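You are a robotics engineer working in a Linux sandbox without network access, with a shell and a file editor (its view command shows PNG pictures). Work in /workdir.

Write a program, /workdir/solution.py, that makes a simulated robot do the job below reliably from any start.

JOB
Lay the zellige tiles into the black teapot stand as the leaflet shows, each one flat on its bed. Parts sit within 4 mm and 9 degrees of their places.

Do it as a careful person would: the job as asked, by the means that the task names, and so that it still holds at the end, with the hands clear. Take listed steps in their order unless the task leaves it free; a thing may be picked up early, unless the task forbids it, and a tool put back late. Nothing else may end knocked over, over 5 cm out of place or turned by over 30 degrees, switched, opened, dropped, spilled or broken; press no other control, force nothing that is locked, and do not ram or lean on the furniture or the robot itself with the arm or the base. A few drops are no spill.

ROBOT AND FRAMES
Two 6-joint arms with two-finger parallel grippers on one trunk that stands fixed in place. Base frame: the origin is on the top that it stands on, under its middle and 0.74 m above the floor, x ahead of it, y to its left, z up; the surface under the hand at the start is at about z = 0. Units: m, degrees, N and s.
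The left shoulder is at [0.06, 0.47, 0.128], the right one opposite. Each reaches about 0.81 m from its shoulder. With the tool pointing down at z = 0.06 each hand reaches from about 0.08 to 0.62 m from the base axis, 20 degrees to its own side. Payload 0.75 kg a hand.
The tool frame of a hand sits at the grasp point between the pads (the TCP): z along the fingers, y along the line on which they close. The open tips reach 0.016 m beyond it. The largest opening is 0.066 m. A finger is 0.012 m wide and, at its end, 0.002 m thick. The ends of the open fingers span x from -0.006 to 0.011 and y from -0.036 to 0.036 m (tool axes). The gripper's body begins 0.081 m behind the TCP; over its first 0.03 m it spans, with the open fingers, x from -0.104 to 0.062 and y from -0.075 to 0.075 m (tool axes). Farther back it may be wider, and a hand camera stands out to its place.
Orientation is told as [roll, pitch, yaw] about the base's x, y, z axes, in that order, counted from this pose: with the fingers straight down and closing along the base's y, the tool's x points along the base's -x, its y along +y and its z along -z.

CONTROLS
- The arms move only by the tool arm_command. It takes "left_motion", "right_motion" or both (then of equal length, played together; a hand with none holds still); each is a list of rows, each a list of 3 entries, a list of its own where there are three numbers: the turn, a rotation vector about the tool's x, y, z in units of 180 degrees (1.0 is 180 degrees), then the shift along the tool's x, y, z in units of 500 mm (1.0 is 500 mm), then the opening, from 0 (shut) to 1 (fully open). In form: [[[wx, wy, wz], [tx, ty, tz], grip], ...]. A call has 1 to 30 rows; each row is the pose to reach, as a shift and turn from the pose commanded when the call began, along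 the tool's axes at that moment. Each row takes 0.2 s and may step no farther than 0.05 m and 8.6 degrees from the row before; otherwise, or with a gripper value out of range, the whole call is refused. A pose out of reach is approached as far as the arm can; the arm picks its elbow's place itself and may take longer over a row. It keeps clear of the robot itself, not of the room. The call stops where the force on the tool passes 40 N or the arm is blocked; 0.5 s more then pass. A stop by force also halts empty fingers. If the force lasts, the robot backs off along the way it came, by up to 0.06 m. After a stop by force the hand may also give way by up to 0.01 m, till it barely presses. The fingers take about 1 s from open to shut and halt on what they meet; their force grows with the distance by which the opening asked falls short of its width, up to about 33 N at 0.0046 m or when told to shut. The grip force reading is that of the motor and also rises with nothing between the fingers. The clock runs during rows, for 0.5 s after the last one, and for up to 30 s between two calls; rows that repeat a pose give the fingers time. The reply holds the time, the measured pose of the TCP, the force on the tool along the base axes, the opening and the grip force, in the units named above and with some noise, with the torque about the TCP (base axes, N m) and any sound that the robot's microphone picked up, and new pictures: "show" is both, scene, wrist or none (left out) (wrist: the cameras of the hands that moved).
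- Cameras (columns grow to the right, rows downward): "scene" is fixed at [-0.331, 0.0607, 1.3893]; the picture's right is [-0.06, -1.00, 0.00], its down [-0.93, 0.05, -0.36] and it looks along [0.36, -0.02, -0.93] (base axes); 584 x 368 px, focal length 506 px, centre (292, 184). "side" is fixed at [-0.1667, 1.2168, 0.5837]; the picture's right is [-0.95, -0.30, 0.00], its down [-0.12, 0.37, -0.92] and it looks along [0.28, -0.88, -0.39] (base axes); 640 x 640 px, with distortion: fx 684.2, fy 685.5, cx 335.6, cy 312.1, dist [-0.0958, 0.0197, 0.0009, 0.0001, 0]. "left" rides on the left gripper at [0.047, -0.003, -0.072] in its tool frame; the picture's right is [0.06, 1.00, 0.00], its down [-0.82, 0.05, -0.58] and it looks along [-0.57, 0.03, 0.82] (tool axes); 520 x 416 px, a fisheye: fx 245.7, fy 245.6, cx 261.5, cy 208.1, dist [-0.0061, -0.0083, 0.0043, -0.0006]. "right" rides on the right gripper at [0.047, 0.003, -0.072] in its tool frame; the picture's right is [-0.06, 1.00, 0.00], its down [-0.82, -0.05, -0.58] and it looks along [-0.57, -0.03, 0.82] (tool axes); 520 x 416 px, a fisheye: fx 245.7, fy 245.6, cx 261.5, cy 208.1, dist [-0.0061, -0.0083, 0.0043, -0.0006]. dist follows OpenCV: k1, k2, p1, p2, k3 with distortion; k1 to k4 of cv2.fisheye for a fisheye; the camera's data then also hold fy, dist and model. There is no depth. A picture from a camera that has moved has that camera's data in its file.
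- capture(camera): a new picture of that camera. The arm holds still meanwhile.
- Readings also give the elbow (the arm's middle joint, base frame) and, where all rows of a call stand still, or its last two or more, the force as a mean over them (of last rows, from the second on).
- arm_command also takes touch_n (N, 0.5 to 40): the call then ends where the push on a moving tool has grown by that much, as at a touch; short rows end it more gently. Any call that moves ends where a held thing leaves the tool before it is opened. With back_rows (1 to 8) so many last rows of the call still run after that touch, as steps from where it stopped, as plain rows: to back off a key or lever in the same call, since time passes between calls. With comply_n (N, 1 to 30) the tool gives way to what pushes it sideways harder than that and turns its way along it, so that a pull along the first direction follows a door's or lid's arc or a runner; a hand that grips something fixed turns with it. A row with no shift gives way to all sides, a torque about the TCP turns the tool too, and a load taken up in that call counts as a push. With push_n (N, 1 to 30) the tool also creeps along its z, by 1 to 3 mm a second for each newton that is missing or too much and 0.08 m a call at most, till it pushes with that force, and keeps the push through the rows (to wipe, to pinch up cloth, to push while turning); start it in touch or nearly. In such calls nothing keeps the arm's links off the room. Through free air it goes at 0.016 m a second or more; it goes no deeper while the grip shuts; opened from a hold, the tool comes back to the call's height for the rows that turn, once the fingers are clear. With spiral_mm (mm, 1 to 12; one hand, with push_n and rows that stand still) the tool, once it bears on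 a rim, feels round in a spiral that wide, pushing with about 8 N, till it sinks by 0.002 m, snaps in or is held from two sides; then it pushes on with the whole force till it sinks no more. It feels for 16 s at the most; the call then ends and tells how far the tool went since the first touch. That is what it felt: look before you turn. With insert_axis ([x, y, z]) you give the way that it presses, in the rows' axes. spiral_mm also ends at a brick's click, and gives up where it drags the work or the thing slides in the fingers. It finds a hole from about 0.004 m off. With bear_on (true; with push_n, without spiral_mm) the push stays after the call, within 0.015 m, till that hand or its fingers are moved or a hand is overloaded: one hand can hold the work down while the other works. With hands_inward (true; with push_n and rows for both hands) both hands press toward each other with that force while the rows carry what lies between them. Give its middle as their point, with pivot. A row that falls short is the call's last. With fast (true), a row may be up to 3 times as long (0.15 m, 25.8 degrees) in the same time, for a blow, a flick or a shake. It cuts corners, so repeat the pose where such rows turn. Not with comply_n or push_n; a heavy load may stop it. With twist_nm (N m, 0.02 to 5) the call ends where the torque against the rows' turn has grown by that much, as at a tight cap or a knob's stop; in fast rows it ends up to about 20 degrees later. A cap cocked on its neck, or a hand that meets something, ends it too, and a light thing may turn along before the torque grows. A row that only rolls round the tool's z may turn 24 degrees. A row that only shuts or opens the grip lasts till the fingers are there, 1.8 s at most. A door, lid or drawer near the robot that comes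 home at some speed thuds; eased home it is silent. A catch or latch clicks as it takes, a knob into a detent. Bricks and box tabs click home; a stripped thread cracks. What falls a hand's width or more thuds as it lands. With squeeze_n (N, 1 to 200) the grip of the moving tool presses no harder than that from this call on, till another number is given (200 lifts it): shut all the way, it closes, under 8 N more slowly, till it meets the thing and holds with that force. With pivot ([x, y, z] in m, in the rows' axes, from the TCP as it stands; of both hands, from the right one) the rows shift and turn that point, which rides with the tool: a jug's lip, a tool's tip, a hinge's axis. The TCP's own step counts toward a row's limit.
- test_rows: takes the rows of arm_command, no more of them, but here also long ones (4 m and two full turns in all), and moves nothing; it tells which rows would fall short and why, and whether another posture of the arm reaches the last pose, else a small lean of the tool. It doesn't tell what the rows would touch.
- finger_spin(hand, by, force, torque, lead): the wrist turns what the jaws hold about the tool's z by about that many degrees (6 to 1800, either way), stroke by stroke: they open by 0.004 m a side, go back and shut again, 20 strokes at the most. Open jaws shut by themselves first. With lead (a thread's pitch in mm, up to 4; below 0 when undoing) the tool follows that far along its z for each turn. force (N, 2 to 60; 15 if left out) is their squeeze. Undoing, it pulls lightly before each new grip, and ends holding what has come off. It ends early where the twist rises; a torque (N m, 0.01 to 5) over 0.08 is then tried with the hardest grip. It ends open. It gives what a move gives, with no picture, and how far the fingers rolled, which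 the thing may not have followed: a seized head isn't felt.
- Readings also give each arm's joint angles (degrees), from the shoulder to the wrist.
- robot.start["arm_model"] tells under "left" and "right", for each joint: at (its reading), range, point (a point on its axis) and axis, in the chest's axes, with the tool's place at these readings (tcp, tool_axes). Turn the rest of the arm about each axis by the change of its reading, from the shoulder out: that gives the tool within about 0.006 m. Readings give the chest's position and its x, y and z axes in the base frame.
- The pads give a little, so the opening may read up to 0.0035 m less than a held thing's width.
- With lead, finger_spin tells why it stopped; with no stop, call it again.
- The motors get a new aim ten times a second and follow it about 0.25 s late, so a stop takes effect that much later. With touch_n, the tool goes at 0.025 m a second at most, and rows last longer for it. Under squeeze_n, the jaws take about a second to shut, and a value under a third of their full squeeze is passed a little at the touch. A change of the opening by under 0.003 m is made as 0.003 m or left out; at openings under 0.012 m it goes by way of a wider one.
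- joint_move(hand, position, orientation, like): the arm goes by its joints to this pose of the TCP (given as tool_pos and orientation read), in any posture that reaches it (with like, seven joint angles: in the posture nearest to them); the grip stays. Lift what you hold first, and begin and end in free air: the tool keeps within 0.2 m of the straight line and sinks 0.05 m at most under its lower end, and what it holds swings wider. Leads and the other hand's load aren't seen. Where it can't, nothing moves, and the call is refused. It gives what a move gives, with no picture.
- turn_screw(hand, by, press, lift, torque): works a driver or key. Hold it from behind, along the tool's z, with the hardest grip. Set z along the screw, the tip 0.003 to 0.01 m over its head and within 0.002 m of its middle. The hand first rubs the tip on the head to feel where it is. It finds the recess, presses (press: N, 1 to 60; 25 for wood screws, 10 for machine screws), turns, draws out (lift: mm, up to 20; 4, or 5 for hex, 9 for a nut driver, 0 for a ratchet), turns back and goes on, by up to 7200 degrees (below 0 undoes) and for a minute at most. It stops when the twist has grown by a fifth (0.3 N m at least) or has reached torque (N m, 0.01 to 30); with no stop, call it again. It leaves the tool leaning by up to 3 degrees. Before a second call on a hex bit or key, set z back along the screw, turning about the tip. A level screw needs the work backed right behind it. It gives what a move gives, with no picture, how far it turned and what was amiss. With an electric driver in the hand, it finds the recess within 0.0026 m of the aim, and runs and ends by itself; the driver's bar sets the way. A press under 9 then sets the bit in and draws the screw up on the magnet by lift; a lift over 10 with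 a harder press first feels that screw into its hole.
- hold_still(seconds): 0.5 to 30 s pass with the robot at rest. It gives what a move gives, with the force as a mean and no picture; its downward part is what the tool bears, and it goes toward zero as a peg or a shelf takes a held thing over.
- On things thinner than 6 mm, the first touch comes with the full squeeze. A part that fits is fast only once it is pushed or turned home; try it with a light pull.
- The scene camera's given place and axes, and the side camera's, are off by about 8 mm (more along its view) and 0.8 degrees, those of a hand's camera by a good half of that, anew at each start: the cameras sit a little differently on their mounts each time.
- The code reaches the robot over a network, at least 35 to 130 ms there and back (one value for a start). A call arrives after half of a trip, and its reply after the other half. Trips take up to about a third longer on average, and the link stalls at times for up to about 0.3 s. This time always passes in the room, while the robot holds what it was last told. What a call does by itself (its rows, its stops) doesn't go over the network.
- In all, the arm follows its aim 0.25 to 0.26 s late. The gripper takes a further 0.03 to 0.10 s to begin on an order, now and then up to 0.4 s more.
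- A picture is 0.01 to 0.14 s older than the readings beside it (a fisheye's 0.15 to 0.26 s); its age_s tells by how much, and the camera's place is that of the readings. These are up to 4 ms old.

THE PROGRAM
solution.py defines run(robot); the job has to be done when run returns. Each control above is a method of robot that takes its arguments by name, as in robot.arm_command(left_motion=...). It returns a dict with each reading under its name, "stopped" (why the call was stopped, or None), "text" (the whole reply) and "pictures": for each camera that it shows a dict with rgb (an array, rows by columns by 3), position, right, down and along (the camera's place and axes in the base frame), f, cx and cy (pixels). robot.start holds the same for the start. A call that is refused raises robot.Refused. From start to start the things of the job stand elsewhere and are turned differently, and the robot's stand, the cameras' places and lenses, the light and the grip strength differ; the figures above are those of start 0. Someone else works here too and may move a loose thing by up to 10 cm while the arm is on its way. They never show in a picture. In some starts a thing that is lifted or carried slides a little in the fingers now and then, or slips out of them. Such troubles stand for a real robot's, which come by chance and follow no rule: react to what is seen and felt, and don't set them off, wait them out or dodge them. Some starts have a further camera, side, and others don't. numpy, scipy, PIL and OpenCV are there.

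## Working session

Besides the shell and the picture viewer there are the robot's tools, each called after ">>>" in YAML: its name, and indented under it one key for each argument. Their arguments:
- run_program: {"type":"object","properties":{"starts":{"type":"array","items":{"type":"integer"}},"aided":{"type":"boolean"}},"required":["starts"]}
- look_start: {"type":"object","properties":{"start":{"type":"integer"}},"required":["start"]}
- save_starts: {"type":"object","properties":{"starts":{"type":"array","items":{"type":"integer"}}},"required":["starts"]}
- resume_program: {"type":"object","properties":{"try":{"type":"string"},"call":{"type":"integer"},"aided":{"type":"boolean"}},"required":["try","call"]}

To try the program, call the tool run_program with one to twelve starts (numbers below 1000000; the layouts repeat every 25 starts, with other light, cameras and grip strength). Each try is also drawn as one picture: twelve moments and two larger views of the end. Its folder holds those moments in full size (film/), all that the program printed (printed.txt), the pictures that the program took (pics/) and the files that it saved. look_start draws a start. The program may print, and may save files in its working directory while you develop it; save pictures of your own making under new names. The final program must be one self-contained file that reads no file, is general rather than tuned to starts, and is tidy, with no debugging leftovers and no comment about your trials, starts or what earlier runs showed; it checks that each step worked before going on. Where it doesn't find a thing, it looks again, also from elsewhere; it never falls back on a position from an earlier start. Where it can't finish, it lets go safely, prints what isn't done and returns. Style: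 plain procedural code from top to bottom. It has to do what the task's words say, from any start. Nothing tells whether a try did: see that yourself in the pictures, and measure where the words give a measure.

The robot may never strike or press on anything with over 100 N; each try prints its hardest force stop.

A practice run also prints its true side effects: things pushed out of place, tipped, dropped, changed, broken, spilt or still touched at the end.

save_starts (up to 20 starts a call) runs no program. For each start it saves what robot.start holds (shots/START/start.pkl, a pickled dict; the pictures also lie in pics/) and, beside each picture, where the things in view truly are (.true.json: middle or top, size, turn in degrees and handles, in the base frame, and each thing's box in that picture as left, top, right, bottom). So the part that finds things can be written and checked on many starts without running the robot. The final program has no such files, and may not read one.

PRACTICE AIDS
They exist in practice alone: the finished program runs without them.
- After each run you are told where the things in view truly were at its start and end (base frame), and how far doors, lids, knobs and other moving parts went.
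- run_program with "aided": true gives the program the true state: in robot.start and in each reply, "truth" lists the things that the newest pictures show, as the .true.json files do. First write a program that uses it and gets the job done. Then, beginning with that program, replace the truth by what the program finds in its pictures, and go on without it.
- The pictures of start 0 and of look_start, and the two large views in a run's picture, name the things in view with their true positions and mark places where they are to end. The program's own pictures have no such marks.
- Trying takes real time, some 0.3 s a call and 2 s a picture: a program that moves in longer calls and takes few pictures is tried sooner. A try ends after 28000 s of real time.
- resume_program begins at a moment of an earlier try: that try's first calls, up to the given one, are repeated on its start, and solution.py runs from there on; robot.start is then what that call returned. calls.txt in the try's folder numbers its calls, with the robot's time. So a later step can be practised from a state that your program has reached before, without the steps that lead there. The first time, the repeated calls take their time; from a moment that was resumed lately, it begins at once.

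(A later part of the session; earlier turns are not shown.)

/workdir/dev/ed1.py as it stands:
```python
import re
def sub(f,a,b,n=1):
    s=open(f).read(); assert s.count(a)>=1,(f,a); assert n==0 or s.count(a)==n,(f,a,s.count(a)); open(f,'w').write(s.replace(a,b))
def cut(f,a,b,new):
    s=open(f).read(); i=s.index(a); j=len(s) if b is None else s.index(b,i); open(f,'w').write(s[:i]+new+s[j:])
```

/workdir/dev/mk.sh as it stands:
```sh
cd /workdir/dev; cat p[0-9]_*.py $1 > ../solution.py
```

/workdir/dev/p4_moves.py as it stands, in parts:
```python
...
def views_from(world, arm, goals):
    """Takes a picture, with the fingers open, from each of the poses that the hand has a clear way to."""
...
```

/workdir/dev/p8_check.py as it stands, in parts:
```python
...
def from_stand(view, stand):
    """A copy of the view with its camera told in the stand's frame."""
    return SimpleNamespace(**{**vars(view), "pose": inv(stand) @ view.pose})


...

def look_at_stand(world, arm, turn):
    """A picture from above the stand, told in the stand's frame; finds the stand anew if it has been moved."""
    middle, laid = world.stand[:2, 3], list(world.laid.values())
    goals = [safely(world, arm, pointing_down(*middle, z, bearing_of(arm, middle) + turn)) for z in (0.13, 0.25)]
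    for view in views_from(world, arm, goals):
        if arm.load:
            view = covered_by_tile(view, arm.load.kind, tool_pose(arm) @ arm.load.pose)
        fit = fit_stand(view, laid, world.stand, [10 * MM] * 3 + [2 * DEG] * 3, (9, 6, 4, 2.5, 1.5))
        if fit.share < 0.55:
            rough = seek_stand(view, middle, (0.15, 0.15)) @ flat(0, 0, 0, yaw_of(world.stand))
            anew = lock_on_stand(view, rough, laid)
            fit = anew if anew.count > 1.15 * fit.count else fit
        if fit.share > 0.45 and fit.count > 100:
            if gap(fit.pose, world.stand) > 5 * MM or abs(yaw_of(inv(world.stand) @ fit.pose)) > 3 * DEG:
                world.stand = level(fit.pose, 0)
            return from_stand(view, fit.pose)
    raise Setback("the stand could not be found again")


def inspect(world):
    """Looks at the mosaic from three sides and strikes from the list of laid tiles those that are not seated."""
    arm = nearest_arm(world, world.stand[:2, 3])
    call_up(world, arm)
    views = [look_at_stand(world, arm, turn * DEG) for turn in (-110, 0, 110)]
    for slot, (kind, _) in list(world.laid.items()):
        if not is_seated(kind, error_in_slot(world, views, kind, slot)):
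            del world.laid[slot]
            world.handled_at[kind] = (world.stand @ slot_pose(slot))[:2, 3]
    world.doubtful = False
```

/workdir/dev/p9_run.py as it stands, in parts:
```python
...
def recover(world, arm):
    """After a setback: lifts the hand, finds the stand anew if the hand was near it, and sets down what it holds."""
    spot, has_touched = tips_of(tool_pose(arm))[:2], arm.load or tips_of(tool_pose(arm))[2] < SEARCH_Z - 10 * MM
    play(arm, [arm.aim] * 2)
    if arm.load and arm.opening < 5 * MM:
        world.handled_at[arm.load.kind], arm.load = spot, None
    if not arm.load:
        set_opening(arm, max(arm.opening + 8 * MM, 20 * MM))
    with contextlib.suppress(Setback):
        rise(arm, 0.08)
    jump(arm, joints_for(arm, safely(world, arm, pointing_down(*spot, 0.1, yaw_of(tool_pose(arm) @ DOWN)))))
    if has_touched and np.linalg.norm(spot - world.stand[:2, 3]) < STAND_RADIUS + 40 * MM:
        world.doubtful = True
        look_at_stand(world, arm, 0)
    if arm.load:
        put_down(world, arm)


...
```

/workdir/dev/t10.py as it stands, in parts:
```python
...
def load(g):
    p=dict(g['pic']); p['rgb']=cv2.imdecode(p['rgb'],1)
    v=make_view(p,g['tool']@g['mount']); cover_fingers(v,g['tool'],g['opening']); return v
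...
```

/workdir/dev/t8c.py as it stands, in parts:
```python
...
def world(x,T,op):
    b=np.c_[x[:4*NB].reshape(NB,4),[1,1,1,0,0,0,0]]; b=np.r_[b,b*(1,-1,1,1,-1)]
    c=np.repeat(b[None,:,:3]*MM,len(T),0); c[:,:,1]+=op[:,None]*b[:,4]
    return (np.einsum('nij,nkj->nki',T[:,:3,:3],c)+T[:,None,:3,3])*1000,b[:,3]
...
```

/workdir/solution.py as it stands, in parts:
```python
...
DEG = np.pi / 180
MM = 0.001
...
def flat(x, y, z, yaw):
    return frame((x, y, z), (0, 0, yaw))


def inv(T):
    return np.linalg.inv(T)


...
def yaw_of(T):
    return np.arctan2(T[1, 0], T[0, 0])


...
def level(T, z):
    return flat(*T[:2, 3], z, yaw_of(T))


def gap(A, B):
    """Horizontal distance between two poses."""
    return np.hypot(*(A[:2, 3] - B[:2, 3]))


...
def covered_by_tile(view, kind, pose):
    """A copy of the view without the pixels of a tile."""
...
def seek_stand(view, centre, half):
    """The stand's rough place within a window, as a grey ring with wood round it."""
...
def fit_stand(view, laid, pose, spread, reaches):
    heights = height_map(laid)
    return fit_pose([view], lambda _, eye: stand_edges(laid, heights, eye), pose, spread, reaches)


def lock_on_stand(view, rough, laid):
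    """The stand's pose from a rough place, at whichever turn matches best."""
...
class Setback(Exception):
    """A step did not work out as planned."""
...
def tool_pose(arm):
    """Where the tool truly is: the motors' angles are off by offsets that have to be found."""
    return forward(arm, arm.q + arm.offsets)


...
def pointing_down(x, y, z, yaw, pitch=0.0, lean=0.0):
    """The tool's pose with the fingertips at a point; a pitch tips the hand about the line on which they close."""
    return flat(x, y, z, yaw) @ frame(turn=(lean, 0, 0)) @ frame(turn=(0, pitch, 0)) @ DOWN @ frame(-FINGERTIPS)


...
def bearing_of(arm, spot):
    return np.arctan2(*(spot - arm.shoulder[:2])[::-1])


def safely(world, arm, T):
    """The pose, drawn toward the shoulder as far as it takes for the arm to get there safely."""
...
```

```bash
cd /workdir/dev; cat > e.py <<'EOF'
from ed1 import *
cut('p8_check.py','def look_at_stand','def inspect','''def look_at_stand(world, arm, turn):
    """A picture from above the stand, told in the stand's frame, or None; finds the stand anew if it has been moved."""
    middle, laid = world.stand[:2, 3], list(world.laid.values())
    goals = [safely(world, arm, pointing_down(*middle, z, bearing_of(arm, middle) + turn)) for z in (0.13, 0.25)]
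    for view in views_from(world, arm, goals):
        if arm.load:
            view = covered_by_tile(view, arm.load.kind, tool_pose(arm) @ arm.load.pose)
        fit = fit_stand(view, laid, world.stand, [10 * MM] * 3 + [2 * DEG] * 3, (9, 6, 4, 2.5, 1.5))
        if fit.share < 0.55:
            rough = seek_stand(view, middle, (0.15, 0.15)) @ flat(0, 0, 0, yaw_of(world.stand))
            anew = lock_on_stand(view, rough, laid)
            fit = anew if anew.count > 1.15 * fit.count else fit
        if fit.share > 0.45 and fit.count > 100:
            if gap(fit.pose, world.stand) > 5 * MM or abs(yaw_of(inv(world.stand) @ fit.pose)) > 3 * DEG:
                world.stand = level(fit.pose, 0)
            return from_stand(view, fit.pose)
    return None


def stand_views(world, arm, count):
    """So many pictures of the stand from different sides, or as many as can be had."""
    views = list(itertools.islice(filter(None, (look_at_stand(world, arm, turn * DEG) for turn in (0, -110, 110, -55, 55))), count))
    if not views:
        raise Setback("the stand could not be found again")
    return views


''')
sub('p8_check.py','views = [look_at_stand(world, arm, turn * DEG) for turn in (-110, 0, 110)]','views = stand_views(world, arm, 3)')
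sub('p9_run.py','look_at_stand(world, arm, 0)','stand_views(world, arm, 1)')
EOF
python e.py; sh mk.sh hook.py; python -c "import ast;ast.parse(open('/workdir/solution.py').read())"; python -m pyflakes ../solution.py 2>&1 | head
```

```text
python3.13: No module named pyflakes
```

>>> run_program:
  starts: [114,118,119,125,126,127,128,129,130,131,132,133]
  aided: true

```text
start 114: the program ran to its end; ended at 1064 s after 698 calls; force stops 0; side effects: none; picture: runs/032_start114/film.png
truly, at the start (base frame, m): teapot stand middle [0.228, -0.001, 0.013], turned -168.0 degrees; star tile middle [0.033, -0.322, 0.008], turned -24.0 degrees; petal tile middle [0.323, 0.193, 0.008], turned 138.0 degrees; diamond tile middle [0.333, 0.373, 0.008], turned -94.0 degrees; diamond tile middle [0.396, -0.02, 0.008], turned -91.0 degrees; petal tile middle [0.475, 0.414, 0.008], turned -44.0 degrees; diamond tile middle [0.208, -0.178, 0.008], turned 102.0 degrees; diamond tile middle [0.364, -0.199, 0.008], turned -86.0 degrees; diamond tile middle [0.194, 0.299, 0.008], turned 128.0 degrees; petal tile middle [0.15, -0.216, 0.008], turned 177.0 degrees; diamond tile middle [0.207, 0.188, 0.008], turned 19.0 degrees; petal tile middle [0.255, 0.614, 0.008], turned -37.0 degrees; diamond tile middle [0.052, 0.085, 0.008], turned -57.0 degrees; diamond tile middle [-0.035, -0.106, 0.008], turned 9.0 degrees; petal tile middle [0.284, -0.357, 0.008], turned -59.0 degrees; petal tile middle [0.243, -0.259, 0.008], turned 70.0 degrees
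truly, at the end (base frame, m): teapot stand middle [0.228, -0.001, 0.013], turned -168.0 degrees; star tile middle [0.226, 0.001, 0.025], turned 14.0 degrees; petal tile middle [0.2, 0.039, 0.025], turned 125.0 degrees; diamond tile middle [0.214, 0.057, 0.025], turned -78.0 degrees; diamond tile middle [0.26, 0.05, 0.025], turned -122.0 degrees; petal tile middle [0.273, -0.006, 0.025], turned -10.0 degrees; diamond tile middle [0.196, -0.05, 0.025], turned 57.0 degrees; diamond tile middle [0.24, -0.059, 0.025], turned -78.0 degrees; diamond tile middle [0.179, 0.032, 0.025], turned 149.0 degrees; petal tile middle [0.181, 0.008, 0.025], turned 170.0 degrees; diamond tile middle [0.276, -0.03, 0.025], turned -31.0 degrees; petal tile middle [0.255, -0.04, 0.025], turned -55.0 degrees; diamond tile middle [0.285, 0.013, 0.025], turned -167.0 degrees; diamond tile middle [0.17, -0.013, 0.025], turned -168.0 degrees; petal tile middle [0.236, 0.047, 0.025], turned 80.0 degrees; petal tile middle [0.266, 0.027, 0.025], turned 35.0 degrees
laid 17 cpu 48 setbacks 2

start 118: the program ran to its end; ended at 975 s after 631 calls; force stops 0; side effects: none; picture: runs/032_start118/film.png
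truly, at the start (base frame, m): teapot stand middle [0.268, 0.041, 0.013], turned 89.0 degrees; star tile middle [0.553, -0.219, 0.008], turned 76.0 degrees; petal tile middle [0.117, 0.348, 0.008], turned 144.0 degrees; diamond tile middle [0.516, 0.48, 0.008], turned 158.0 degrees; diamond tile middle [0.373, 0.425, 0.008], turned 40.0 degrees; petal tile middle [0.386, 0.252, 0.008], turned 28.0 degrees; diamond tile middle [0.466, -0.24, 0.008], turned 151.0 degrees; diamond tile middle [0.432, 0.022, 0.008], turned -151.0 degrees; diamond tile middle [0.28, 0.321, 0.008], turned -127.0 degrees; petal tile middle [0.237, -0.212, 0.008], turned -137.0 degrees; diamond tile middle [0.233, 0.462, 0.008], turned 106.0 degrees; petal tile middle [0.218, 0.279, 0.008], turned -6.0 degrees; diamond tile middle [0.436, -0.455, 0.008], turned 96.0 degrees; diamond tile middle [0.267, -0.362, 0.008], turned 106.0 degrees; petal tile middle [0.365, -0.177, 0.008], turned 134.0 degrees; petal tile middle [0.301, -0.183, 0.008], turned 39.0 degrees
truly, at the end (base frame, m): teapot stand middle [0.268, 0.041, 0.013], turned 89.0 degrees; star tile middle [0.267, 0.041, 0.025], turned 134.0 degrees; petal tile middle [0.31, 0.059, 0.025], turned 23.0 degrees; diamond tile middle [0.269, 0.1, 0.025], turned 89.0 degrees; diamond tile middle [0.226, 0.084, 0.025], turned -46.0 degrees; petal tile middle [0.311, 0.024, 0.025], turned -23.0 degrees; diamond tile middle [0.209, 0.041, 0.025], turned 180.0 degrees; diamond tile middle [0.326, 0.042, 0.025], turned 180.0 degrees; diamond tile middle [0.307, 0.002, 0.025], turned 136.0 degrees; petal tile middle [0.249, -0.003, 0.025], turned -114.0 degrees; diamond tile middle [0.311, 0.083, 0.025], turned 44.0 degrees; petal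 tile middle [0.285, -0.002, 0.025], turned -67.0 degrees; diamond tile middle [0.227, 0.0, 0.025], turned -136.0 degrees; diamond tile middle [0.268, -0.018, 0.025], turned 89.0 degrees; petal tile middle [0.286, 0.084, 0.025], turned 67.0 degrees; petal tile middle [0.224, 0.022, 0.025], turned -158.0 degrees
laid 17 cpu 40 setbacks 1

start 119: the program ran to its end; ended at 903 s after 611 calls; force stops 0; side effects: none; picture: runs/032_start119/film.png
truly, at the start (base frame, m): teapot stand middle [0.277, -0.004, 0.013], turned -93.0 degrees; star tile middle [0.32, -0.202, 0.008], turned -81.0 degrees; petal tile middle [0.26, 0.524, 0.008], turned -118.0 degrees; diamond tile middle [0.429, -0.048, 0.008], turned -99.0 degrees; diamond tile middle [0.218, 0.241, 0.008], turned 168.0 degrees; petal tile middle [0.333, 0.238, 0.008], turned 74.0 degrees; diamond tile middle [0.311, -0.296, 0.008], turned 130.0 degrees; diamond tile middle [0.245, 0.147, 0.008], turned -155.0 degrees; diamond tile middle [0.222, 0.381, 0.008], turned 58.0 degrees; petal tile middle [0.398, -0.416, 0.008], turned 90.0 degrees; diamond tile middle [0.309, 0.45, 0.008], turned -83.0 degrees; petal tile middle [0.192, 0.298, 0.008], turned 92.0 degrees; diamond tile middle [0.407, -0.213, 0.008], turned 159.0 degrees; diamond tile middle [0.416, -0.52, 0.008], turned -78.0 degrees; petal tile middle [0.218, -0.184, 0.008], turned 78.0 degrees; petal tile middle [0.09, -0.249, 0.008], turned -90.0 degrees
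truly, at the end (base frame, m): teapot stand middle [0.277, -0.004, 0.013], turned -93.0 degrees; star tile middle [0.277, -0.004, 0.025], turned -48.0 degrees; petal tile middle [0.26, 0.041, 0.025], turned 110.0 degrees; diamond tile middle [0.317, -0.048, 0.025], turned -47.0 degrees; diamond tile middle [0.336, -0.008, 0.025], turned 178.0 degrees; petal tile middle [0.296, 0.039, 0.025], turned 66.0 degrees; diamond tile middle [0.274, -0.062, 0.025], turned 88.0 degrees; diamond tile middle [0.236, 0.039, 0.025], turned 132.0 degrees; diamond tile middle [0.32, 0.035, 0.025], turned -137.0 degrees; petal tile middle [0.258, -0.047, 0.025], turned -115.0 degrees; diamond tile middle [0.279, 0.055, 0.025], turned -93.0 degrees; petal tile middle [0.232, -0.02, 0.025], turned -160.0 degrees; diamond tile middle [0.219, -0.002, 0.025], turned 177.0 degrees; diamond tile middle [0.234, -0.043, 0.025], turned 42.0 degrees; petal tile middle [0.235, 0.016, 0.025], turned 155.0 degrees; petal tile middle [0.294, -0.05, 0.025], turned -70.0 degrees
laid 17 cpu 37 setbacks 1

start 125: the program ran to its end; ended at 850 s after 607 calls; force stops 0; side effects: none; picture: runs/032_start125/film.png
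truly, at the start (base frame, m): teapot stand middle [0.285, 0.0, 0.013], turned -90.0 degrees; star tile middle [0.438, -0.079, 0.008], turned -84.0 degrees; petal tile middle [0.34, 0.157, 0.008], turned 12.0 degrees; diamond tile middle [0.329, 0.442, 0.008], turned -155.0 degrees; diamond tile middle [0.04, 0.104, 0.008], turned 96.0 degrees; petal tile middle [0.236, 0.193, 0.008], turned 141.0 degrees; diamond tile middle [0.433, -0.165, 0.008], turned 39.0 degrees; diamond tile middle [0.35, -0.266, 0.008], turned 125.0 degrees; diamond tile middle [0.477, 0.372, 0.008], turned -34.0 degrees; petal tile middle [0.294, -0.392, 0.008], turned 74.0 degrees; diamond tile middle [0.429, 0.135, 0.008], turned -133.0 degrees; petal tile middle [0.404, 0.241, 0.008], turned 132.0 degrees; diamond tile middle [0.138, -0.066, 0.008], turned 19.0 degrees; diamond tile middle [0.387, -0.335, 0.008], turned 129.0 degrees; petal tile middle [0.162, -0.373, 0.008], turned -113.0 degrees; petal tile middle [0.152, -0.313, 0.008], turned -15.0 degrees
truly, at the end (base frame, m): teapot stand middle [0.285, 0.0, 0.013], turned -90.0 degrees; star tile middle [0.286, 0.0, 0.025], turned -90.0 degrees; petal tile middle [0.329, 0.018, 0.025], turned 23.0 degrees; diamond tile middle [0.245, 0.041, 0.025], turned 134.0 degrees; diamond tile middle [0.325, -0.042, 0.025], turned 136.0 degrees; petal tile middle [0.302, 0.045, 0.025], turned 67.0 degrees; diamond tile middle [0.225, 0.001, 0.025], turned 0.0 degrees; diamond tile middle [0.286, -0.059, 0.025], turned 90.0 degrees; diamond tile middle [0.326, 0.042, 0.025], turned -134.0 degrees; petal tile middle [0.329, -0.018, 0.025], turned -22.0 degrees; diamond tile middle [0.343, 0.0, 0.025], turned -179.0 degrees; petal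 tile middle [0.266, 0.044, 0.025], turned 112.0 degrees; diamond tile middle [0.284, 0.058, 0.025], turned 90.0 degrees; diamond tile middle [0.244, -0.041, 0.025], turned -135.0 degrees; petal tile middle [0.267, -0.044, 0.025], turned -113.0 degrees; petal tile middle [0.241, -0.018, 0.025], turned -157.0 degrees
laid 17 cpu 37 setbacks 1

start 126: the program ran to its end; ended at 973 s after 653 calls; force stops 0; side effects: none; picture: runs/032_start126/film.png
truly, at the start (base frame, m): teapot stand middle [0.29, -0.036, 0.013], turned -86.0 degrees; star tile middle [0.108, -0.058, 0.008], turned 139.0 degrees; petal tile middle [0.2, 0.226, 0.008], turned -172.0 degrees; diamond tile middle [0.384, 0.498, 0.008], turned -40.0 degrees; diamond tile middle [0.238, 0.445, 0.008], turned 57.0 degrees; petal tile middle [0.404, 0.144, 0.008], turned 86.0 degrees; diamond tile middle [0.421, -0.266, 0.008], turned 13.0 degrees; diamond tile middle [0.312, -0.335, 0.008], turned -171.0 degrees; diamond tile middle [0.333, 0.143, 0.008], turned 5.0 degrees; petal tile middle [0.225, -0.282, 0.008], turned 123.0 degrees; diamond tile middle [0.218, 0.159, 0.008], turned -11.0 degrees; petal tile middle [0.35, 0.277, 0.008], turned 117.0 degrees; diamond tile middle [0.14, -0.277, 0.008], turned 19.0 degrees; diamond tile middle [0.339, -0.27, 0.008], turned -37.0 degrees; petal tile middle [0.435, -0.343, 0.008], turned -32.0 degrees; petal tile middle [0.452, -0.472, 0.008], turned 176.0 degrees
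truly, at the end (base frame, m): teapot stand middle [0.29, -0.035, 0.013], turned -86.0 degrees; star tile middle [0.29, -0.035, 0.025], turned 93.0 degrees; petal tile middle [0.269, 0.008, 0.025], turned 116.0 degrees; diamond tile middle [0.335, -0.076, 0.025], turned -40.0 degrees; diamond tile middle [0.246, 0.004, 0.025], turned -42.0 degrees; petal tile middle [0.246, -0.019, 0.025], turned 160.0 degrees; diamond tile middle [0.329, 0.007, 0.025], turned 48.0 degrees; diamond tile middle [0.253, -0.079, 0.025], turned -131.0 degrees; diamond tile middle [0.231, -0.039, 0.025], turned 4.0 degrees; petal tile middle [0.335, -0.051, 0.025], turned -19.0 degrees; diamond tile middle [0.288, 0.022, 0.025], turned -87.0 degrees; petal tile middle [0.311, -0.078, 0.025], turned -63.0 degrees; diamond tile middle [0.295, -0.094, 0.025], turned 93.0 degrees; diamond tile middle [0.348, -0.033, 0.025], turned 4.0 degrees; petal tile middle [0.306, 0.008, 0.025], turned 71.0 degrees; petal tile middle [0.248, -0.056, 0.025], turned -154.0 degrees
laid 17 cpu 39 setbacks 2

start 127: the program ran to its end; ended at 879 s after 623 calls; force stops 0; side effects: none; picture: runs/032_start127/film.png
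truly, at the start (base frame, m): teapot stand middle [0.285, 0.0, 0.013], turned -90.0 degrees; star tile middle [0.276, -0.221, 0.008], turned 91.0 degrees; petal tile middle [0.298, 0.162, 0.008], turned 24.0 degrees; diamond tile middle [0.168, -0.141, 0.008], turned -8.0 degrees; diamond tile middle [0.199, 0.322, 0.008], turned -31.0 degrees; petal tile middle [0.179, 0.145, 0.008], turned 50.0 degrees; diamond tile middle [0.432, -0.436, 0.008], turned -158.0 degrees; diamond tile middle [0.228, -0.33, 0.008], turned -127.0 degrees; diamond tile middle [0.338, 0.364, 0.008], turned 74.0 degrees; petal tile middle [0.092, -0.102, 0.008], turned -69.0 degrees; diamond tile middle [0.432, -0.007, 0.008], turned -132.0 degrees; petal tile middle [0.16, 0.241, 0.008], turned -154.0 degrees; diamond tile middle [0.388, -0.206, 0.008], turned -68.0 degrees; diamond tile middle [0.294, -0.348, 0.008], turned -113.0 degrees; petal tile middle [0.354, -0.135, 0.008], turned -16.0 degrees; petal tile middle [0.323, -0.505, 0.008], turned -150.0 degrees
truly, at the end (base frame, m): teapot stand middle [0.285, 0.0, 0.013], turned -90.0 degrees; star tile middle [0.285, -0.001, 0.025], turned 134.0 degrees; petal tile middle [0.329, 0.018, 0.025], turned 23.0 degrees; diamond tile middle [0.343, 0.0, 0.025], turned 0.0 degrees; diamond tile middle [0.244, 0.041, 0.025], turned -45.0 degrees; petal tile middle [0.241, 0.019, 0.025], turned 157.0 degrees; diamond tile middle [0.243, -0.043, 0.025], turned -136.0 degrees; diamond tile middle [0.227, 0.002, 0.025], turned -180.0 degrees; diamond tile middle [0.286, 0.058, 0.025], turned 90.0 degrees; petal tile middle [0.267, -0.043, 0.025], turned -113.0 degrees; diamond tile middle [0.327, 0.042, 0.025], turned -136.0 degrees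; petal tile middle [0.266, 0.046, 0.025], turned 112.0 degrees; diamond tile middle [0.326, -0.043, 0.025], turned -45.0 degrees; diamond tile middle [0.285, -0.059, 0.025], turned -90.0 degrees; petal tile middle [0.329, -0.018, 0.025], turned -22.0 degrees; petal tile middle [0.242, -0.018, 0.025], turned -158.0 degrees
laid 17 cpu 38 setbacks 2

start 128: the program ran to its end; ended at 932 s after 632 calls; force stops 0; side effects: none; picture: runs/032_start128/film.png
truly, at the start (base frame, m): teapot stand middle [0.33, 0.022, 0.013], turned -159.0 degrees; star tile middle [0.134, -0.244, 0.008], turned -1.0 degrees; petal tile middle [0.097, 0.136, 0.008], turned 89.0 degrees; diamond tile middle [0.396, 0.252, 0.008], turned 109.0 degrees; diamond tile middle [0.369, 0.421, 0.008], turned -130.0 degrees; petal tile middle [0.457, 0.256, 0.008], turned -156.0 degrees; diamond tile middle [0.443, -0.306, 0.008], turned 67.0 degrees; diamond tile middle [0.152, -0.083, 0.008], turned -15.0 degrees; diamond tile middle [0.232, 0.22, 0.008], turned 94.0 degrees; petal tile middle [0.186, -0.165, 0.008], turned -176.0 degrees; diamond tile middle [0.374, 0.495, 0.008], turned -122.0 degrees; petal tile middle [0.266, 0.35, 0.008], turned 81.0 degrees; diamond tile middle [0.446, -0.149, 0.008], turned 19.0 degrees; diamond tile middle [0.403, -0.475, 0.008], turned 144.0 degrees; petal tile middle [0.52, -0.206, 0.008], turned 40.0 degrees; petal tile middle [0.219, -0.286, 0.008], turned 36.0 degrees
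truly, at the end (base frame, m): teapot stand middle [0.33, 0.022, 0.013], turned -159.0 degrees; star tile middle [0.329, 0.023, 0.025], turned 67.0 degrees; petal tile middle [0.363, 0.055, 0.025], turned 44.0 degrees; diamond tile middle [0.353, 0.076, 0.025], turned 66.0 degrees; diamond tile middle [0.383, 0.044, 0.025], turned -158.0 degrees; petal tile middle [0.329, 0.07, 0.025], turned 89.0 degrees; diamond tile middle [0.306, -0.032, 0.025], turned 67.0 degrees; diamond tile middle [0.351, -0.034, 0.025], turned -69.0 degrees; diamond tile middle [0.308, 0.076, 0.025], turned 112.0 degrees; petal tile middle [0.327, -0.025, 0.025], turned -91.0 degrees; diamond tile middle [0.276, 0.047, 0.025], turned 156.0 degrees; petal tile middle [0.296, 0.057, 0.025], turned 134.0 degrees; diamond tile middle [0.383, -0.002, 0.025], turned -25.0 degrees; diamond tile middle [0.275, 0.0, 0.025], turned -158.0 degrees; petal tile middle [0.375, 0.021, 0.025], turned 0.0 degrees; petal tile middle [0.294, -0.011, 0.025], turned -136.0 degrees
laid 17 cpu 38 setbacks 1

start 129: the program ran to its end; ended at 940 s after 633 calls; force stops 0; side effects: none; picture: runs/032_start129/film.png
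truly, at the start (base frame, m): teapot stand middle [0.285, 0.1, 0.013], turned -90.0 degrees; star tile middle [0.137, -0.053, 0.008], turned 5.0 degrees; petal tile middle [0.267, 0.279, 0.008], turned 21.0 degrees; diamond tile middle [0.373, 0.578, 0.008], turned 118.0 degrees; diamond tile middle [0.553, 0.5, 0.008], turned 53.0 degrees; petal tile middle [0.057, 0.131, 0.008], turned 104.0 degrees; diamond tile middle [0.336, -0.303, 0.008], turned 67.0 degrees; diamond tile middle [0.45, -0.266, 0.008], turned -85.0 degrees; diamond tile middle [0.376, 0.256, 0.008], turned -140.0 degrees; petal tile middle [0.458, -0.175, 0.008], turned 44.0 degrees; diamond tile middle [0.169, 0.378, 0.008], turned -169.0 degrees; petal tile middle [0.215, 0.605, 0.008], turned 150.0 degrees; diamond tile middle [0.366, -0.158, 0.008], turned 52.0 degrees; diamond tile middle [0.061, -0.123, 0.008], turned 94.0 degrees; petal tile middle [0.282, -0.21, 0.008], turned -147.0 degrees; petal tile middle [0.235, -0.124, 0.008], turned -41.0 degrees
truly, at the end (base frame, m): teapot stand middle [0.285, 0.1, 0.013], turned -90.0 degrees; star tile middle [0.286, 0.101, 0.025], turned 1.0 degrees; petal tile middle [0.303, 0.056, 0.025], turned -68.0 degrees; diamond tile middle [0.284, 0.159, 0.025], turned 90.0 degrees; diamond tile middle [0.327, 0.058, 0.025], turned -44.0 degrees; petal tile middle [0.24, 0.119, 0.025], turned 159.0 degrees; diamond tile middle [0.284, 0.041, 0.025], turned 91.0 degrees; diamond tile middle [0.243, 0.057, 0.025], turned -135.0 degrees; diamond tile middle [0.243, 0.143, 0.025], turned 135.0 degrees; petal tile middle [0.303, 0.144, 0.025], turned 67.0 degrees; diamond tile middle [0.327, 0.141, 0.025], turned -136.0 degrees; petal tile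 middle [0.328, 0.118, 0.025], turned 23.0 degrees; diamond tile middle [0.226, 0.099, 0.025], turned 0.0 degrees; diamond tile middle [0.342, 0.101, 0.025], turned 180.0 degrees; petal tile middle [0.267, 0.055, 0.025], turned -111.0 degrees; petal tile middle [0.268, 0.143, 0.025], turned 113.0 degrees
laid 17 cpu 38 setbacks 1

start 130: the program ran to its end; ended at 1058 s after 727 calls; force stops 0; side effects: none; picture: runs/032_start130/film.png
truly, at the start (base frame, m): teapot stand middle [0.257, 0.133, 0.013], turned -86.0 degrees; star tile middle [0.047, -0.268, 0.008], turned 65.0 degrees; petal tile middle [0.358, 0.598, 0.008], turned 150.0 degrees; diamond tile middle [0.403, -0.022, 0.008], turned 164.0 degrees; diamond tile middle [0.413, 0.196, 0.008], turned 89.0 degrees; petal tile middle [0.061, 0.132, 0.008], turned 65.0 degrees; diamond tile middle [0.37, -0.178, 0.008], turned 62.0 degrees; diamond tile middle [0.432, -0.279, 0.008], turned -171.0 degrees; diamond tile middle [0.162, 0.287, 0.008], turned -23.0 degrees; petal tile middle [0.176, -0.304, 0.008], turned 150.0 degrees; diamond tile middle [0.416, 0.117, 0.008], turned 2.0 degrees; petal tile middle [0.486, 0.519, 0.008], turned -44.0 degrees; diamond tile middle [0.445, -0.151, 0.008], turned -16.0 degrees; diamond tile middle [0.243, -0.163, 0.008], turned -130.0 degrees; petal tile middle [0.175, -0.048, 0.008], turned -87.0 degrees; petal tile middle [0.287, -0.082, 0.008], turned -85.0 degrees
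truly, at the end (base frame, m): teapot stand middle [0.257, 0.133, 0.013], turned -86.0 degrees; star tile middle [0.257, 0.133, 0.025], turned -40.0 degrees; petal tile middle [0.236, 0.176, 0.025], turned 117.0 degrees; diamond tile middle [0.315, 0.136, 0.025], turned -177.0 degrees; diamond tile middle [0.262, 0.075, 0.025], turned 95.0 degrees; petal tile middle [0.271, 0.178, 0.025], turned 72.0 degrees; diamond tile middle [0.254, 0.192, 0.025], turned 93.0 degrees; diamond tile middle [0.219, 0.088, 0.025], turned -131.0 degrees; diamond tile middle [0.214, 0.171, 0.025], turned -42.0 degrees; petal tile middle [0.244, 0.089, 0.025], turned -107.0 degrees; diamond tile middle [0.3, 0.095, 0.025], turned -40.0 degrees; petal tile middle [0.278, 0.089, 0.025], turned -63.0 degrees; diamond tile middle [0.2, 0.128, 0.025], turned -175.0 degrees; diamond tile middle [0.295, 0.177, 0.025], turned -132.0 degrees; petal tile middle [0.301, 0.117, 0.025], turned -19.0 degrees; petal tile middle [0.301, 0.153, 0.025], turned 27.0 degrees
laid 17 cpu 44 setbacks 3

start 131: the program ran to its end; ended at 1003 s after 676 calls; force stops 0; side effects: none; picture: runs/032_start131/film.png
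truly, at the start (base frame, m): teapot stand middle [0.29, -0.104, 0.013], turned -91.0 degrees; star tile middle [0.094, -0.18, 0.008], turned 38.0 degrees; petal tile middle [0.287, 0.292, 0.008], turned 104.0 degrees; diamond tile middle [0.116, 0.142, 0.008], turned 78.0 degrees; diamond tile middle [0.466, 0.291, 0.008], turned 115.0 degrees; petal tile middle [0.279, 0.095, 0.008], turned -85.0 degrees; diamond tile middle [0.262, -0.467, 0.008], turned -32.0 degrees; diamond tile middle [0.169, -0.265, 0.008], turned 139.0 degrees; diamond tile middle [0.445, -0.111, 0.008], turned 15.0 degrees; petal tile middle [0.441, -0.48, 0.008], turned -98.0 degrees; diamond tile middle [0.401, 0.187, 0.008], turned 172.0 degrees; petal tile middle [0.104, 0.327, 0.008], turned 108.0 degrees; diamond tile middle [0.354, -0.288, 0.008], turned 148.0 degrees; diamond tile middle [0.103, -0.313, 0.008], turned 94.0 degrees; petal tile middle [0.22, -0.585, 0.008], turned -58.0 degrees; petal tile middle [0.258, -0.32, 0.008], turned 127.0 degrees
truly, at the end (base frame, m): teapot stand middle [0.29, -0.104, 0.013], turned -91.0 degrees; star tile middle [0.289, -0.105, 0.025], turned 0.0 degrees; petal tile middle [0.272, -0.062, 0.025], turned 112.0 degrees; diamond tile middle [0.288, -0.164, 0.025], turned -91.0 degrees; diamond tile middle [0.248, -0.062, 0.025], turned -46.0 degrees; petal tile middle [0.247, -0.085, 0.025], turned 156.0 degrees; diamond tile middle [0.347, -0.106, 0.025], turned -1.0 degrees; diamond tile middle [0.29, -0.046, 0.025], turned 90.0 degrees; diamond tile middle [0.248, -0.146, 0.025], turned 44.0 degrees; petal tile middle [0.27, -0.148, 0.025], turned -113.0 degrees; diamond tile middle [0.331, -0.148, 0.025], turned 135.0 degrees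; petal tile middle [0.306, -0.147, 0.025], turned -68.0 degrees; diamond tile middle [0.332, -0.063, 0.025], turned -136.0 degrees; diamond tile middle [0.231, -0.104, 0.025], turned -2.0 degrees; petal tile middle [0.308, -0.062, 0.025], turned 68.0 degrees; petal tile middle [0.333, -0.086, 0.025], turned 22.0 degrees
laid 17 cpu 41 setbacks 1

start 132: the program ran to its end; ended at 906 s after 606 calls; force stops 0; side effects: none; picture: runs/032_start132/film.png
truly, at the start (base frame, m): teapot stand middle [0.274, 0.027, 0.013], turned -88.0 degrees; star tile middle [0.301, -0.396, 0.008], turned 147.0 degrees; petal tile middle [0.189, 0.413, 0.008], turned 57.0 degrees; diamond tile middle [0.453, 0.206, 0.008], turned 41.0 degrees; diamond tile middle [0.265, 0.321, 0.008], turned -21.0 degrees; petal tile middle [0.339, 0.53, 0.008], turned -111.0 degrees; diamond tile middle [0.276, -0.511, 0.008], turned -128.0 degrees; diamond tile middle [0.483, -0.413, 0.008], turned -27.0 degrees; diamond tile middle [0.456, 0.309, 0.008], turned -71.0 degrees; petal tile middle [0.199, -0.145, 0.008], turned -30.0 degrees; diamond tile middle [0.383, 0.269, 0.008], turned -134.0 degrees; petal tile middle [0.176, 0.265, 0.008], turned -137.0 degrees; diamond tile middle [0.435, -0.088, 0.008], turned -98.0 degrees; diamond tile middle [0.095, 0.05, 0.008], turned 115.0 degrees; petal tile middle [0.147, -0.326, 0.008], turned 173.0 degrees; petal tile middle [0.42, -0.443, 0.008], turned -85.0 degrees
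truly, at the end (base frame, m): teapot stand middle [0.274, 0.027, 0.013], turned -88.0 degrees; star tile middle [0.274, 0.026, 0.025], turned -176.0 degrees; petal tile middle [0.317, 0.047, 0.025], turned 26.0 degrees; diamond tile middle [0.313, 0.07, 0.025], turned 48.0 degrees; diamond tile middle [0.231, 0.066, 0.025], turned -43.0 degrees; petal tile middle [0.229, 0.043, 0.025], turned 160.0 degrees; diamond tile middle [0.277, -0.032, 0.025], turned -88.0 degrees; diamond tile middle [0.215, 0.025, 0.025], turned 3.0 degrees; diamond tile middle [0.271, 0.084, 0.025], turned -87.0 degrees; petal tile middle [0.259, -0.018, 0.025], turned -110.0 degrees; diamond tile middle [0.332, 0.03, 0.025], turned -178.0 degrees; petal tile middle [0.293, -0.016, 0.025], turned -65.0 degrees; diamond tile middle [0.236, -0.014, 0.025], turned -133.0 degrees; diamond tile middle [0.318, -0.014, 0.025], turned 138.0 degrees; petal tile middle [0.319, 0.01, 0.025], turned -19.0 degrees; petal tile middle [0.254, 0.071, 0.025], turned 115.0 degrees
laid 17 cpu 37 setbacks 1

start 133: the program ran to its end; ended at 989 s after 691 calls; force stops 0; side effects: none; picture: runs/032_start133/film.png
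truly, at the start (base frame, m): teapot stand middle [0.285, -0.1, 0.013], turned -90.0 degrees; star tile middle [0.233, -0.443, 0.008], turned 175.0 degrees; petal tile middle [0.062, 0.247, 0.008], turned 136.0 degrees; diamond tile middle [0.34, 0.104, 0.008], turned 173.0 degrees; diamond tile middle [0.262, -0.278, 0.008], turned 58.0 degrees; petal tile middle [0.225, 0.084, 0.008], turned 174.0 degrees; diamond tile middle [0.195, -0.332, 0.008], turned -97.0 degrees; diamond tile middle [0.476, -0.484, 0.008], turned -172.0 degrees; diamond tile middle [0.475, 0.162, 0.008], turned -101.0 degrees; petal tile middle [0.191, -0.565, 0.008], turned -114.0 degrees; diamond tile middle [0.284, 0.166, 0.008], turned -76.0 degrees; petal tile middle [0.189, 0.149, 0.008], turned -168.0 degrees; diamond tile middle [0.245, -0.349, 0.008], turned 98.0 degrees; diamond tile middle [0.042, -0.321, 0.008], turned -82.0 degrees; petal tile middle [0.442, -0.268, 0.008], turned -152.0 degrees; petal tile middle [0.435, -0.326, 0.008], turned -172.0 degrees
truly, at the end (base frame, m): teapot stand middle [0.285, -0.1, 0.013], turned -90.0 degrees; star tile middle [0.285, -0.099, 0.025], turned -92.0 degrees; petal tile middle [0.266, -0.056, 0.025], turned 114.0 degrees; diamond tile middle [0.226, -0.101, 0.025], turned 0.0 degrees; diamond tile middle [0.286, -0.042, 0.025], turned 89.0 degrees; petal tile middle [0.241, -0.081, 0.025], turned 158.0 degrees; diamond tile middle [0.285, -0.158, 0.025], turned -91.0 degrees; diamond tile middle [0.243, -0.142, 0.025], turned -134.0 degrees; diamond tile middle [0.327, -0.141, 0.025], turned -46.0 degrees; petal tile middle [0.327, -0.118, 0.025], turned -22.0 degrees; diamond tile middle [0.243, -0.057, 0.025], turned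 -44.0 degrees; petal tile middle [0.304, -0.143, 0.025], turned -68.0 degrees; diamond tile middle [0.328, -0.058, 0.025], turned 46.0 degrees; diamond tile middle [0.344, -0.101, 0.025], turned 180.0 degrees; petal tile middle [0.267, -0.145, 0.025], turned -112.0 degrees; petal tile middle [0.328, -0.082, 0.025], turned 22.0 degrees
laid 17 cpu 41 setbacks 3
```

```bash
cd /workdir; for d in runs/032_*; do echo "== $d"; grep -h "PRINT\|INSPECTED\|STOP\|NOTE" $d/log.txt | cut -c1-520; done
```

```text
== runs/032_start114
PRINT call 90 Setback: the star tile is not where it was.
INSPECTED 16 s(-1.5,2.4,2d,z25,t0) p(1.5,0.4,1d,z25,t0) d(1.1,1.6,0d,z25,t0) d(1.7,0.9,1d,z25,t0) p(-3.9,1.9,1d,z25,t0) d(0.0,-0.2,0d,z25,t0) d(0.7,-0.3,0d,z25,t0) d(0.6,-1.0,2d,z25,t0) p(0.6,-0.3,1d,z25,t0) d(-2.4,1.8,2d,z25,t0) p(0.1,0.2,0d,z25,t0) d(-0.0,0.9,0d,z25,t0) d(0.7,-0.3,0d,z25,t0) p(1.4,0.9,1d,z25,t0) p(-0.1,1.6,1d,z25,t0)
INSPECTED 17 s(-1.5,2.4,2d,z25,t0) p(1.5,0.4,1d,z25,t0) d(1.1,1.6,0d,z25,t0) d(1.7,0.9,1d,z25,t0) p(-2.1,3.3,1d,z25,t0) d(0.0,-0.2,0d,z25,t0) d(0.7,-0.3,0d,z25,t0) d(0.6,-1.0,2d,z25,t0) p(0.6,-0.3,1d,z25,t0) d(-2.4,1.8,2d,z25,t0) p(0.1,0.2,0d,z25,t0) d(0.2,1.8,1d,z25,t0) d(0.7,-0.3,0d,z25,t0) p(1.4,0.9,1d,z25,t0) p(-0.1,1.6,1d,z25,t0)
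PRINT call 698 All tiles are laid and seated.
== runs/032_start118
  NOTE call 213 left hand would fall short row 2, 3, 4, 5, 6 (row 2: the arm would meet the robot's body; short by 0.014 m and 1.0 degrees; another posture of the arm reaches the last
  NOTE call 218 left hand would fall short row 1, 2, 3, 4, 5, 6 (row 1: the arm would meet the robot's body; short by 0.01 m and 0.0 degrees; no clear posture reaches the last pose fr
INSPECTED 17 s(-1.0,-0.0,0d,z25,t0) p(-1.6,1.4,2d,z25,t0) d(0.5,0.0,0d,z25,t0) d(1.6,0.3,0d,z25,t0) p(-1.1,1.6,1d,z25,t0) d(0.5,1.0,1d,z25,t0) d(-0.5,2.0,1d,z25,t0) d(-3.4,1.0,2d,z25,t0) p(0.6,0.1,-0d,z25,t0) d(1.6,0.3,-0d,z25,t0) p(-1.1,0.1,2d,z25,t0) d(-0.5,1.0,-0d,z25,t0) d(0.5,1.0,0d,z25,t0) p(-0.7,0.6,0d,z25,t0) p(0.6,1.6,1d,z25,t0)
PRINT call 631 All tiles are laid and seated.
== runs/032_start119
INSPECTED 17 s(0.0,0.0,-0d,z25,t0) p(0.8,1.0,0d,z25,t0) d(1.0,0.3,1d,z25,t0) d(0.6,-0.9,1d,z25,t0) p(-0.3,1.4,2d,z25,t0) d(-0.4,0.0,1d,z25,t0) d(0.9,1.7,0d,z25,t0) d(-0.4,0.2,1d,z25,t0) p(-0.3,1.4,1d,z25,t0) d(0.5,1.1,0d,z25,t0) p(0.5,0.1,1d,z25,t0) d(-0.5,1.0,0d,z25,t0) d(-0.4,0.2,0d,z25,t0) p(-0.8,0.0,0d,z25,t0) p(1.7,0.7,0d,z25,t0)
PRINT call 611 All tiles are laid and seated.
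== runs/032_start125
INSPECTED 17 s(1.0,-0.0,0d,z25,t0) p(0.2,-0.2,0d,z25,t0) d(-1.2,-0.7,-1d,z25,t0) d(-0.5,-1.4,1d,z25,t0) p(0.8,1.5,-0d,z25,t0) d(1.5,-1.0,0d,z25,t0) d(0.5,1.0,0d,z25,t0) d(0.2,0.7,1d,z25,t0) p(0.2,0.2,1d,z25,t0) d(-0.5,-0.0,1d,z25,t0) p(0.6,0.7,-0d,z25,t0) d(-0.5,1.0,0d,z25,t0) d(-0.5,0.0,0d,z25,t0) p(0.2,0.2,-0d,z25,t0) p(0.2,-0.2,0d,z25,t0)
PRINT call 607 All tiles are laid and seated.
== runs/032_start126
PRINT call 171 Setback: the blue tile is not where it was.
INSPECTED 17 s(0.0,0.0,-1d,z25,t0) p(0.6,-0.4,-0d,z25,t0) d(2.4,-1.4,1d,z25,t0) d(0.3,-0.6,-1d,z25,t0) p(-0.5,-1.2,-2d,z25,t0) d(-1.2,-1.9,-1d,z25,t0) d(-1.0,0.9,0d,z25,t0) d(0.6,-0.1,0d,z25,t0) p(0.5,-0.9,-0d,z25,t0) d(-1.5,-2.0,-1d,z25,t0) p(0.6,-0.4,0d,z25,t0) d(0.7,0.9,-1d,z25,t0) d(-0.5,-2.1,0d,z25,t0) p(-1.4,-1.5,-0d,z25,t0) p(-0.3,0.1,-0d,z25,t0)
PRINT call 653 All tiles are laid and seated.
== runs/032_start127
PRINT call 156 Setback: the blue tile is not where it was.
INSPECTED 17 s(0.0,-1.0,-1d,z25,t0) p(0.2,-0.2,0d,z25,t0) d(-0.5,-0.0,0d,z25,t0) d(-0.5,-0.0,0d,z25,t0) p(0.6,-0.7,-0d,z25,t0) d(1.6,0.7,-1d,z25,t0) d(-0.5,-2.0,0d,z25,t0) d(-0.5,-1.0,0d,z25,t0) p(-0.7,-0.2,-0d,z25,t0) d(0.9,-0.0,-1d,z25,t0) p(2.5,-0.0,-0d,z25,t0) d(0.9,-1.4,0d,z25,t0) d(0.5,0.0,0d,z25,t0) p(0.2,0.2,1d,z25,t0) p(-0.7,0.2,-0d,z25,t0)
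PRINT call 623 All tiles are laid and seated.
== runs/032_start128
INSPECTED 17 s(-0.6,1.3,1d,z25,t0) p(-0.6,1.2,1d,z25,t0) d(0.2,1.0,0d,z25,t0) d(-1.1,1.5,1d,z25,t0) p(0.7,2.3,1d,z25,t0) d(0.6,0.0,1d,z25,t0) d(1.3,-0.5,0d,z25,t0) d(-0.2,1.2,1d,z25,t0) p(-0.2,-1.8,1d,z25,t0) d(1.0,-0.9,0d,z25,t0) p(1.5,0.6,1d,z25,t0) d(-0.3,-0.4,-1d,z25,t0) d(0.7,0.8,1d,z25,t0) p(-2.3,0.2,2d,z25,t0) p(1.5,-0.8,1d,z25,t0)
PRINT call 632 All tiles are laid and seated.
== runs/032_start129
INSPECTED 17 s(1.0,1.0,1d,z25,t0) p(0.2,-0.2,-1d,z25,t0) d(0.5,1.0,0d,z25,t0) d(0.9,0.0,1d,z25,t0) p(1.5,-0.3,2d,z25,t0) d(0.5,-1.0,1d,z25,t0) d(1.6,0.7,0d,z25,t0) d(1.6,-0.7,0d,z25,t0) p(0.2,0.2,-0d,z25,t0) d(0.2,-0.7,-1d,z25,t0) p(-0.7,0.2,1d,z25,t0) d(0.5,1.0,0d,z25,t0) d(-1.5,1.0,0d,z25,t0) p(1.2,0.6,2d,z25,t0) p(-1.1,-0.7,1d,z25,t0)
PRINT call 633 All tiles are laid and seated.
== runs/032_start130
PRINT call 90 Setback: the star tile is not where it was.
PRINT call 663 Setback: the white tile is not where it was.
INSPECTED 17 s(0.0,0.0,1d,z25,t0) p(0.6,-0.4,1d,z25,t0) d(-0.4,-1.1,-1d,z25,t0) d(-0.3,0.9,1d,z25,t0) p(-0.2,1.0,1d,z25,t0) d(0.6,-1.1,-1d,z25,t0) d(0.4,0.8,0d,z25,t0) d(-1.1,-0.5,-1d,z25,t0) p(-1.4,1.6,2d,z25,t0) d(-1.1,-0.5,1d,z25,t0) p(1.4,-0.8,1d,z25,t0) d(-1.3,1.0,1d,z25,t0) d(-0.4,0.2,-1d,z25,t0) p(-0.5,-1.2,-0d,z25,t0) p(1.0,-1.7,0d,z25,t0)
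PRINT call 727 All tiles are laid and seated.
== runs/032_start131
INSPECTED 17 s(-1.0,-1.0,1d,z25,t0) p(-1.6,1.4,1d,z25,t0) d(1.5,-1.0,0d,z25,t0) d(0.9,1.0,0d,z25,t0) p(-0.3,-0.3,-0d,z25,t0) d(-1.5,-1.0,0d,z25,t0) d(-0.5,1.0,1d,z25,t0) d(0.9,1.0,0d,z25,t0) p(1.0,-0.8,1d,z25,t0) d(1.6,-1.1,1d,z25,t0) p(-1.4,-0.9,0d,z25,t0) d(0.2,0.3,0d,z25,t0) d(0.5,1.0,-1d,z25,t0) p(-1.6,0.2,2d,z25,t0) p(-0.7,1.0,0d,z25,t0)
PRINT call 676 All tiles are laid and seated.
== runs/032_start132
INSPECTED 17 s(-0.0,-1.0,2d,z25,t0) p(0.1,0.4,2d,z25,t0) d(-0.5,0.8,1d,z25,t0) d(-0.5,0.8,0d,z25,t0) p(0.5,0.8,0d,z25,t0) d(0.6,0.9,0d,z25,t0) d(0.5,-0.1,1d,z25,t0) d(-1.4,1.0,1d,z25,t0) p(0.1,1.7,1d,z25,t0) d(-0.4,1.0,0d,z25,t0) p(-0.3,-0.5,0d,z25,t0) d(-2.6,0.2,0d,z25,t0) d(1.6,0.0,1d,z25,t0) p(0.8,-0.2,2d,z25,t0) p(1.0,-0.0,0d,z25,t0)
PRINT call 606 All tiles are laid and seated.
== runs/032_start133
  NOTE call 347 right hand would fall short row 15 (row 15: the arm would meet the robot's body; short by 0.004 m and 2.0 degrees; no clear posture reaches the last pose from here; it 
  NOTE call 348 right hand would fall short row 18 (row 18: the arm would meet the robot's body; short by 0.005 m and 1.0 degrees; no clear posture reaches the last pose from here; it 
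  NOTE call 349 right hand would fall short row 19 (row 19: the arm would meet the robot's body; short by 0.004 m and 1.0 degrees; no clear posture reaches the last pose from here; it 
  NOTE call 350 right hand would fall short row 23 (row 23: the arm would meet the robot's body; short by 0.004 m and 0.0 degrees; no clear posture reaches the last pose from here; it 
  NOTE call 351 right hand would fall short row 27 (row 27: the arm would meet the robot's body; short by 0.003 m and 0.0 degrees; no clear posture reaches the last pose from here; it 
PRINT call 351 Setback: the right arm has no clear way.
  NOTE call 352 right hand would fall short row 18 (row 18: the arm would meet the robot's body; short by 0.005 m and 1.0 degrees; no clear posture reaches the last pose from here; it 
  NOTE call 353 right hand would fall short row 19 (row 19: the arm would meet the robot's body; short by 0.005 m and 1.0 degrees; no clear posture reaches the last pose from here; it 
  NOTE call 354 right hand would fall short row 22 (row 22: the arm would meet the robot's body; short by 0.004 m and 1.0 degrees; no clear posture reaches the last pose from here; it 
  NOTE call 355 right hand would fall short row 26 (row 26: the arm would meet the robot's body; short by 0.003 m and 0.0 degrees; no clear posture reaches the last pose from here; it 
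  NOTE call 356 right hand would fall short row 30 (row 30: the arm would meet the robot's body; short by 0.004 m and 0.0 degrees; no clear posture reaches the last pose from here; it 
PRINT call 356 Setback: the right arm has no clear way.
INSPECTED 17 s(0.0,1.0,-2d,z25,t0) p(0.6,0.7,2d,z25,t0) d(0.5,1.0,0d,z25,t0) d(-0.5,-1.0,-1d,z25,t0) p(0.6,-0.7,0d,z25,t0) d(-0.5,0.0,-1d,z25,t0) d(0.9,0.0,1d,z25,t0) d(0.2,0.7,-1d,z25,t0) p(-1.6,-0.6,1d,z25,t0) d(1.6,-0.7,1d,z25,t0) p(-0.3,1.1,-1d,z25,t0) d(1.6,-0.7,1d,z25,t0) d(0.5,-1.0,0d,z25,t0) p(1.2,0.6,1d,z25,t0) p(-0.7,0.2,-0d,z25,t0)
PRINT call 691 All tiles are laid and seated.
```

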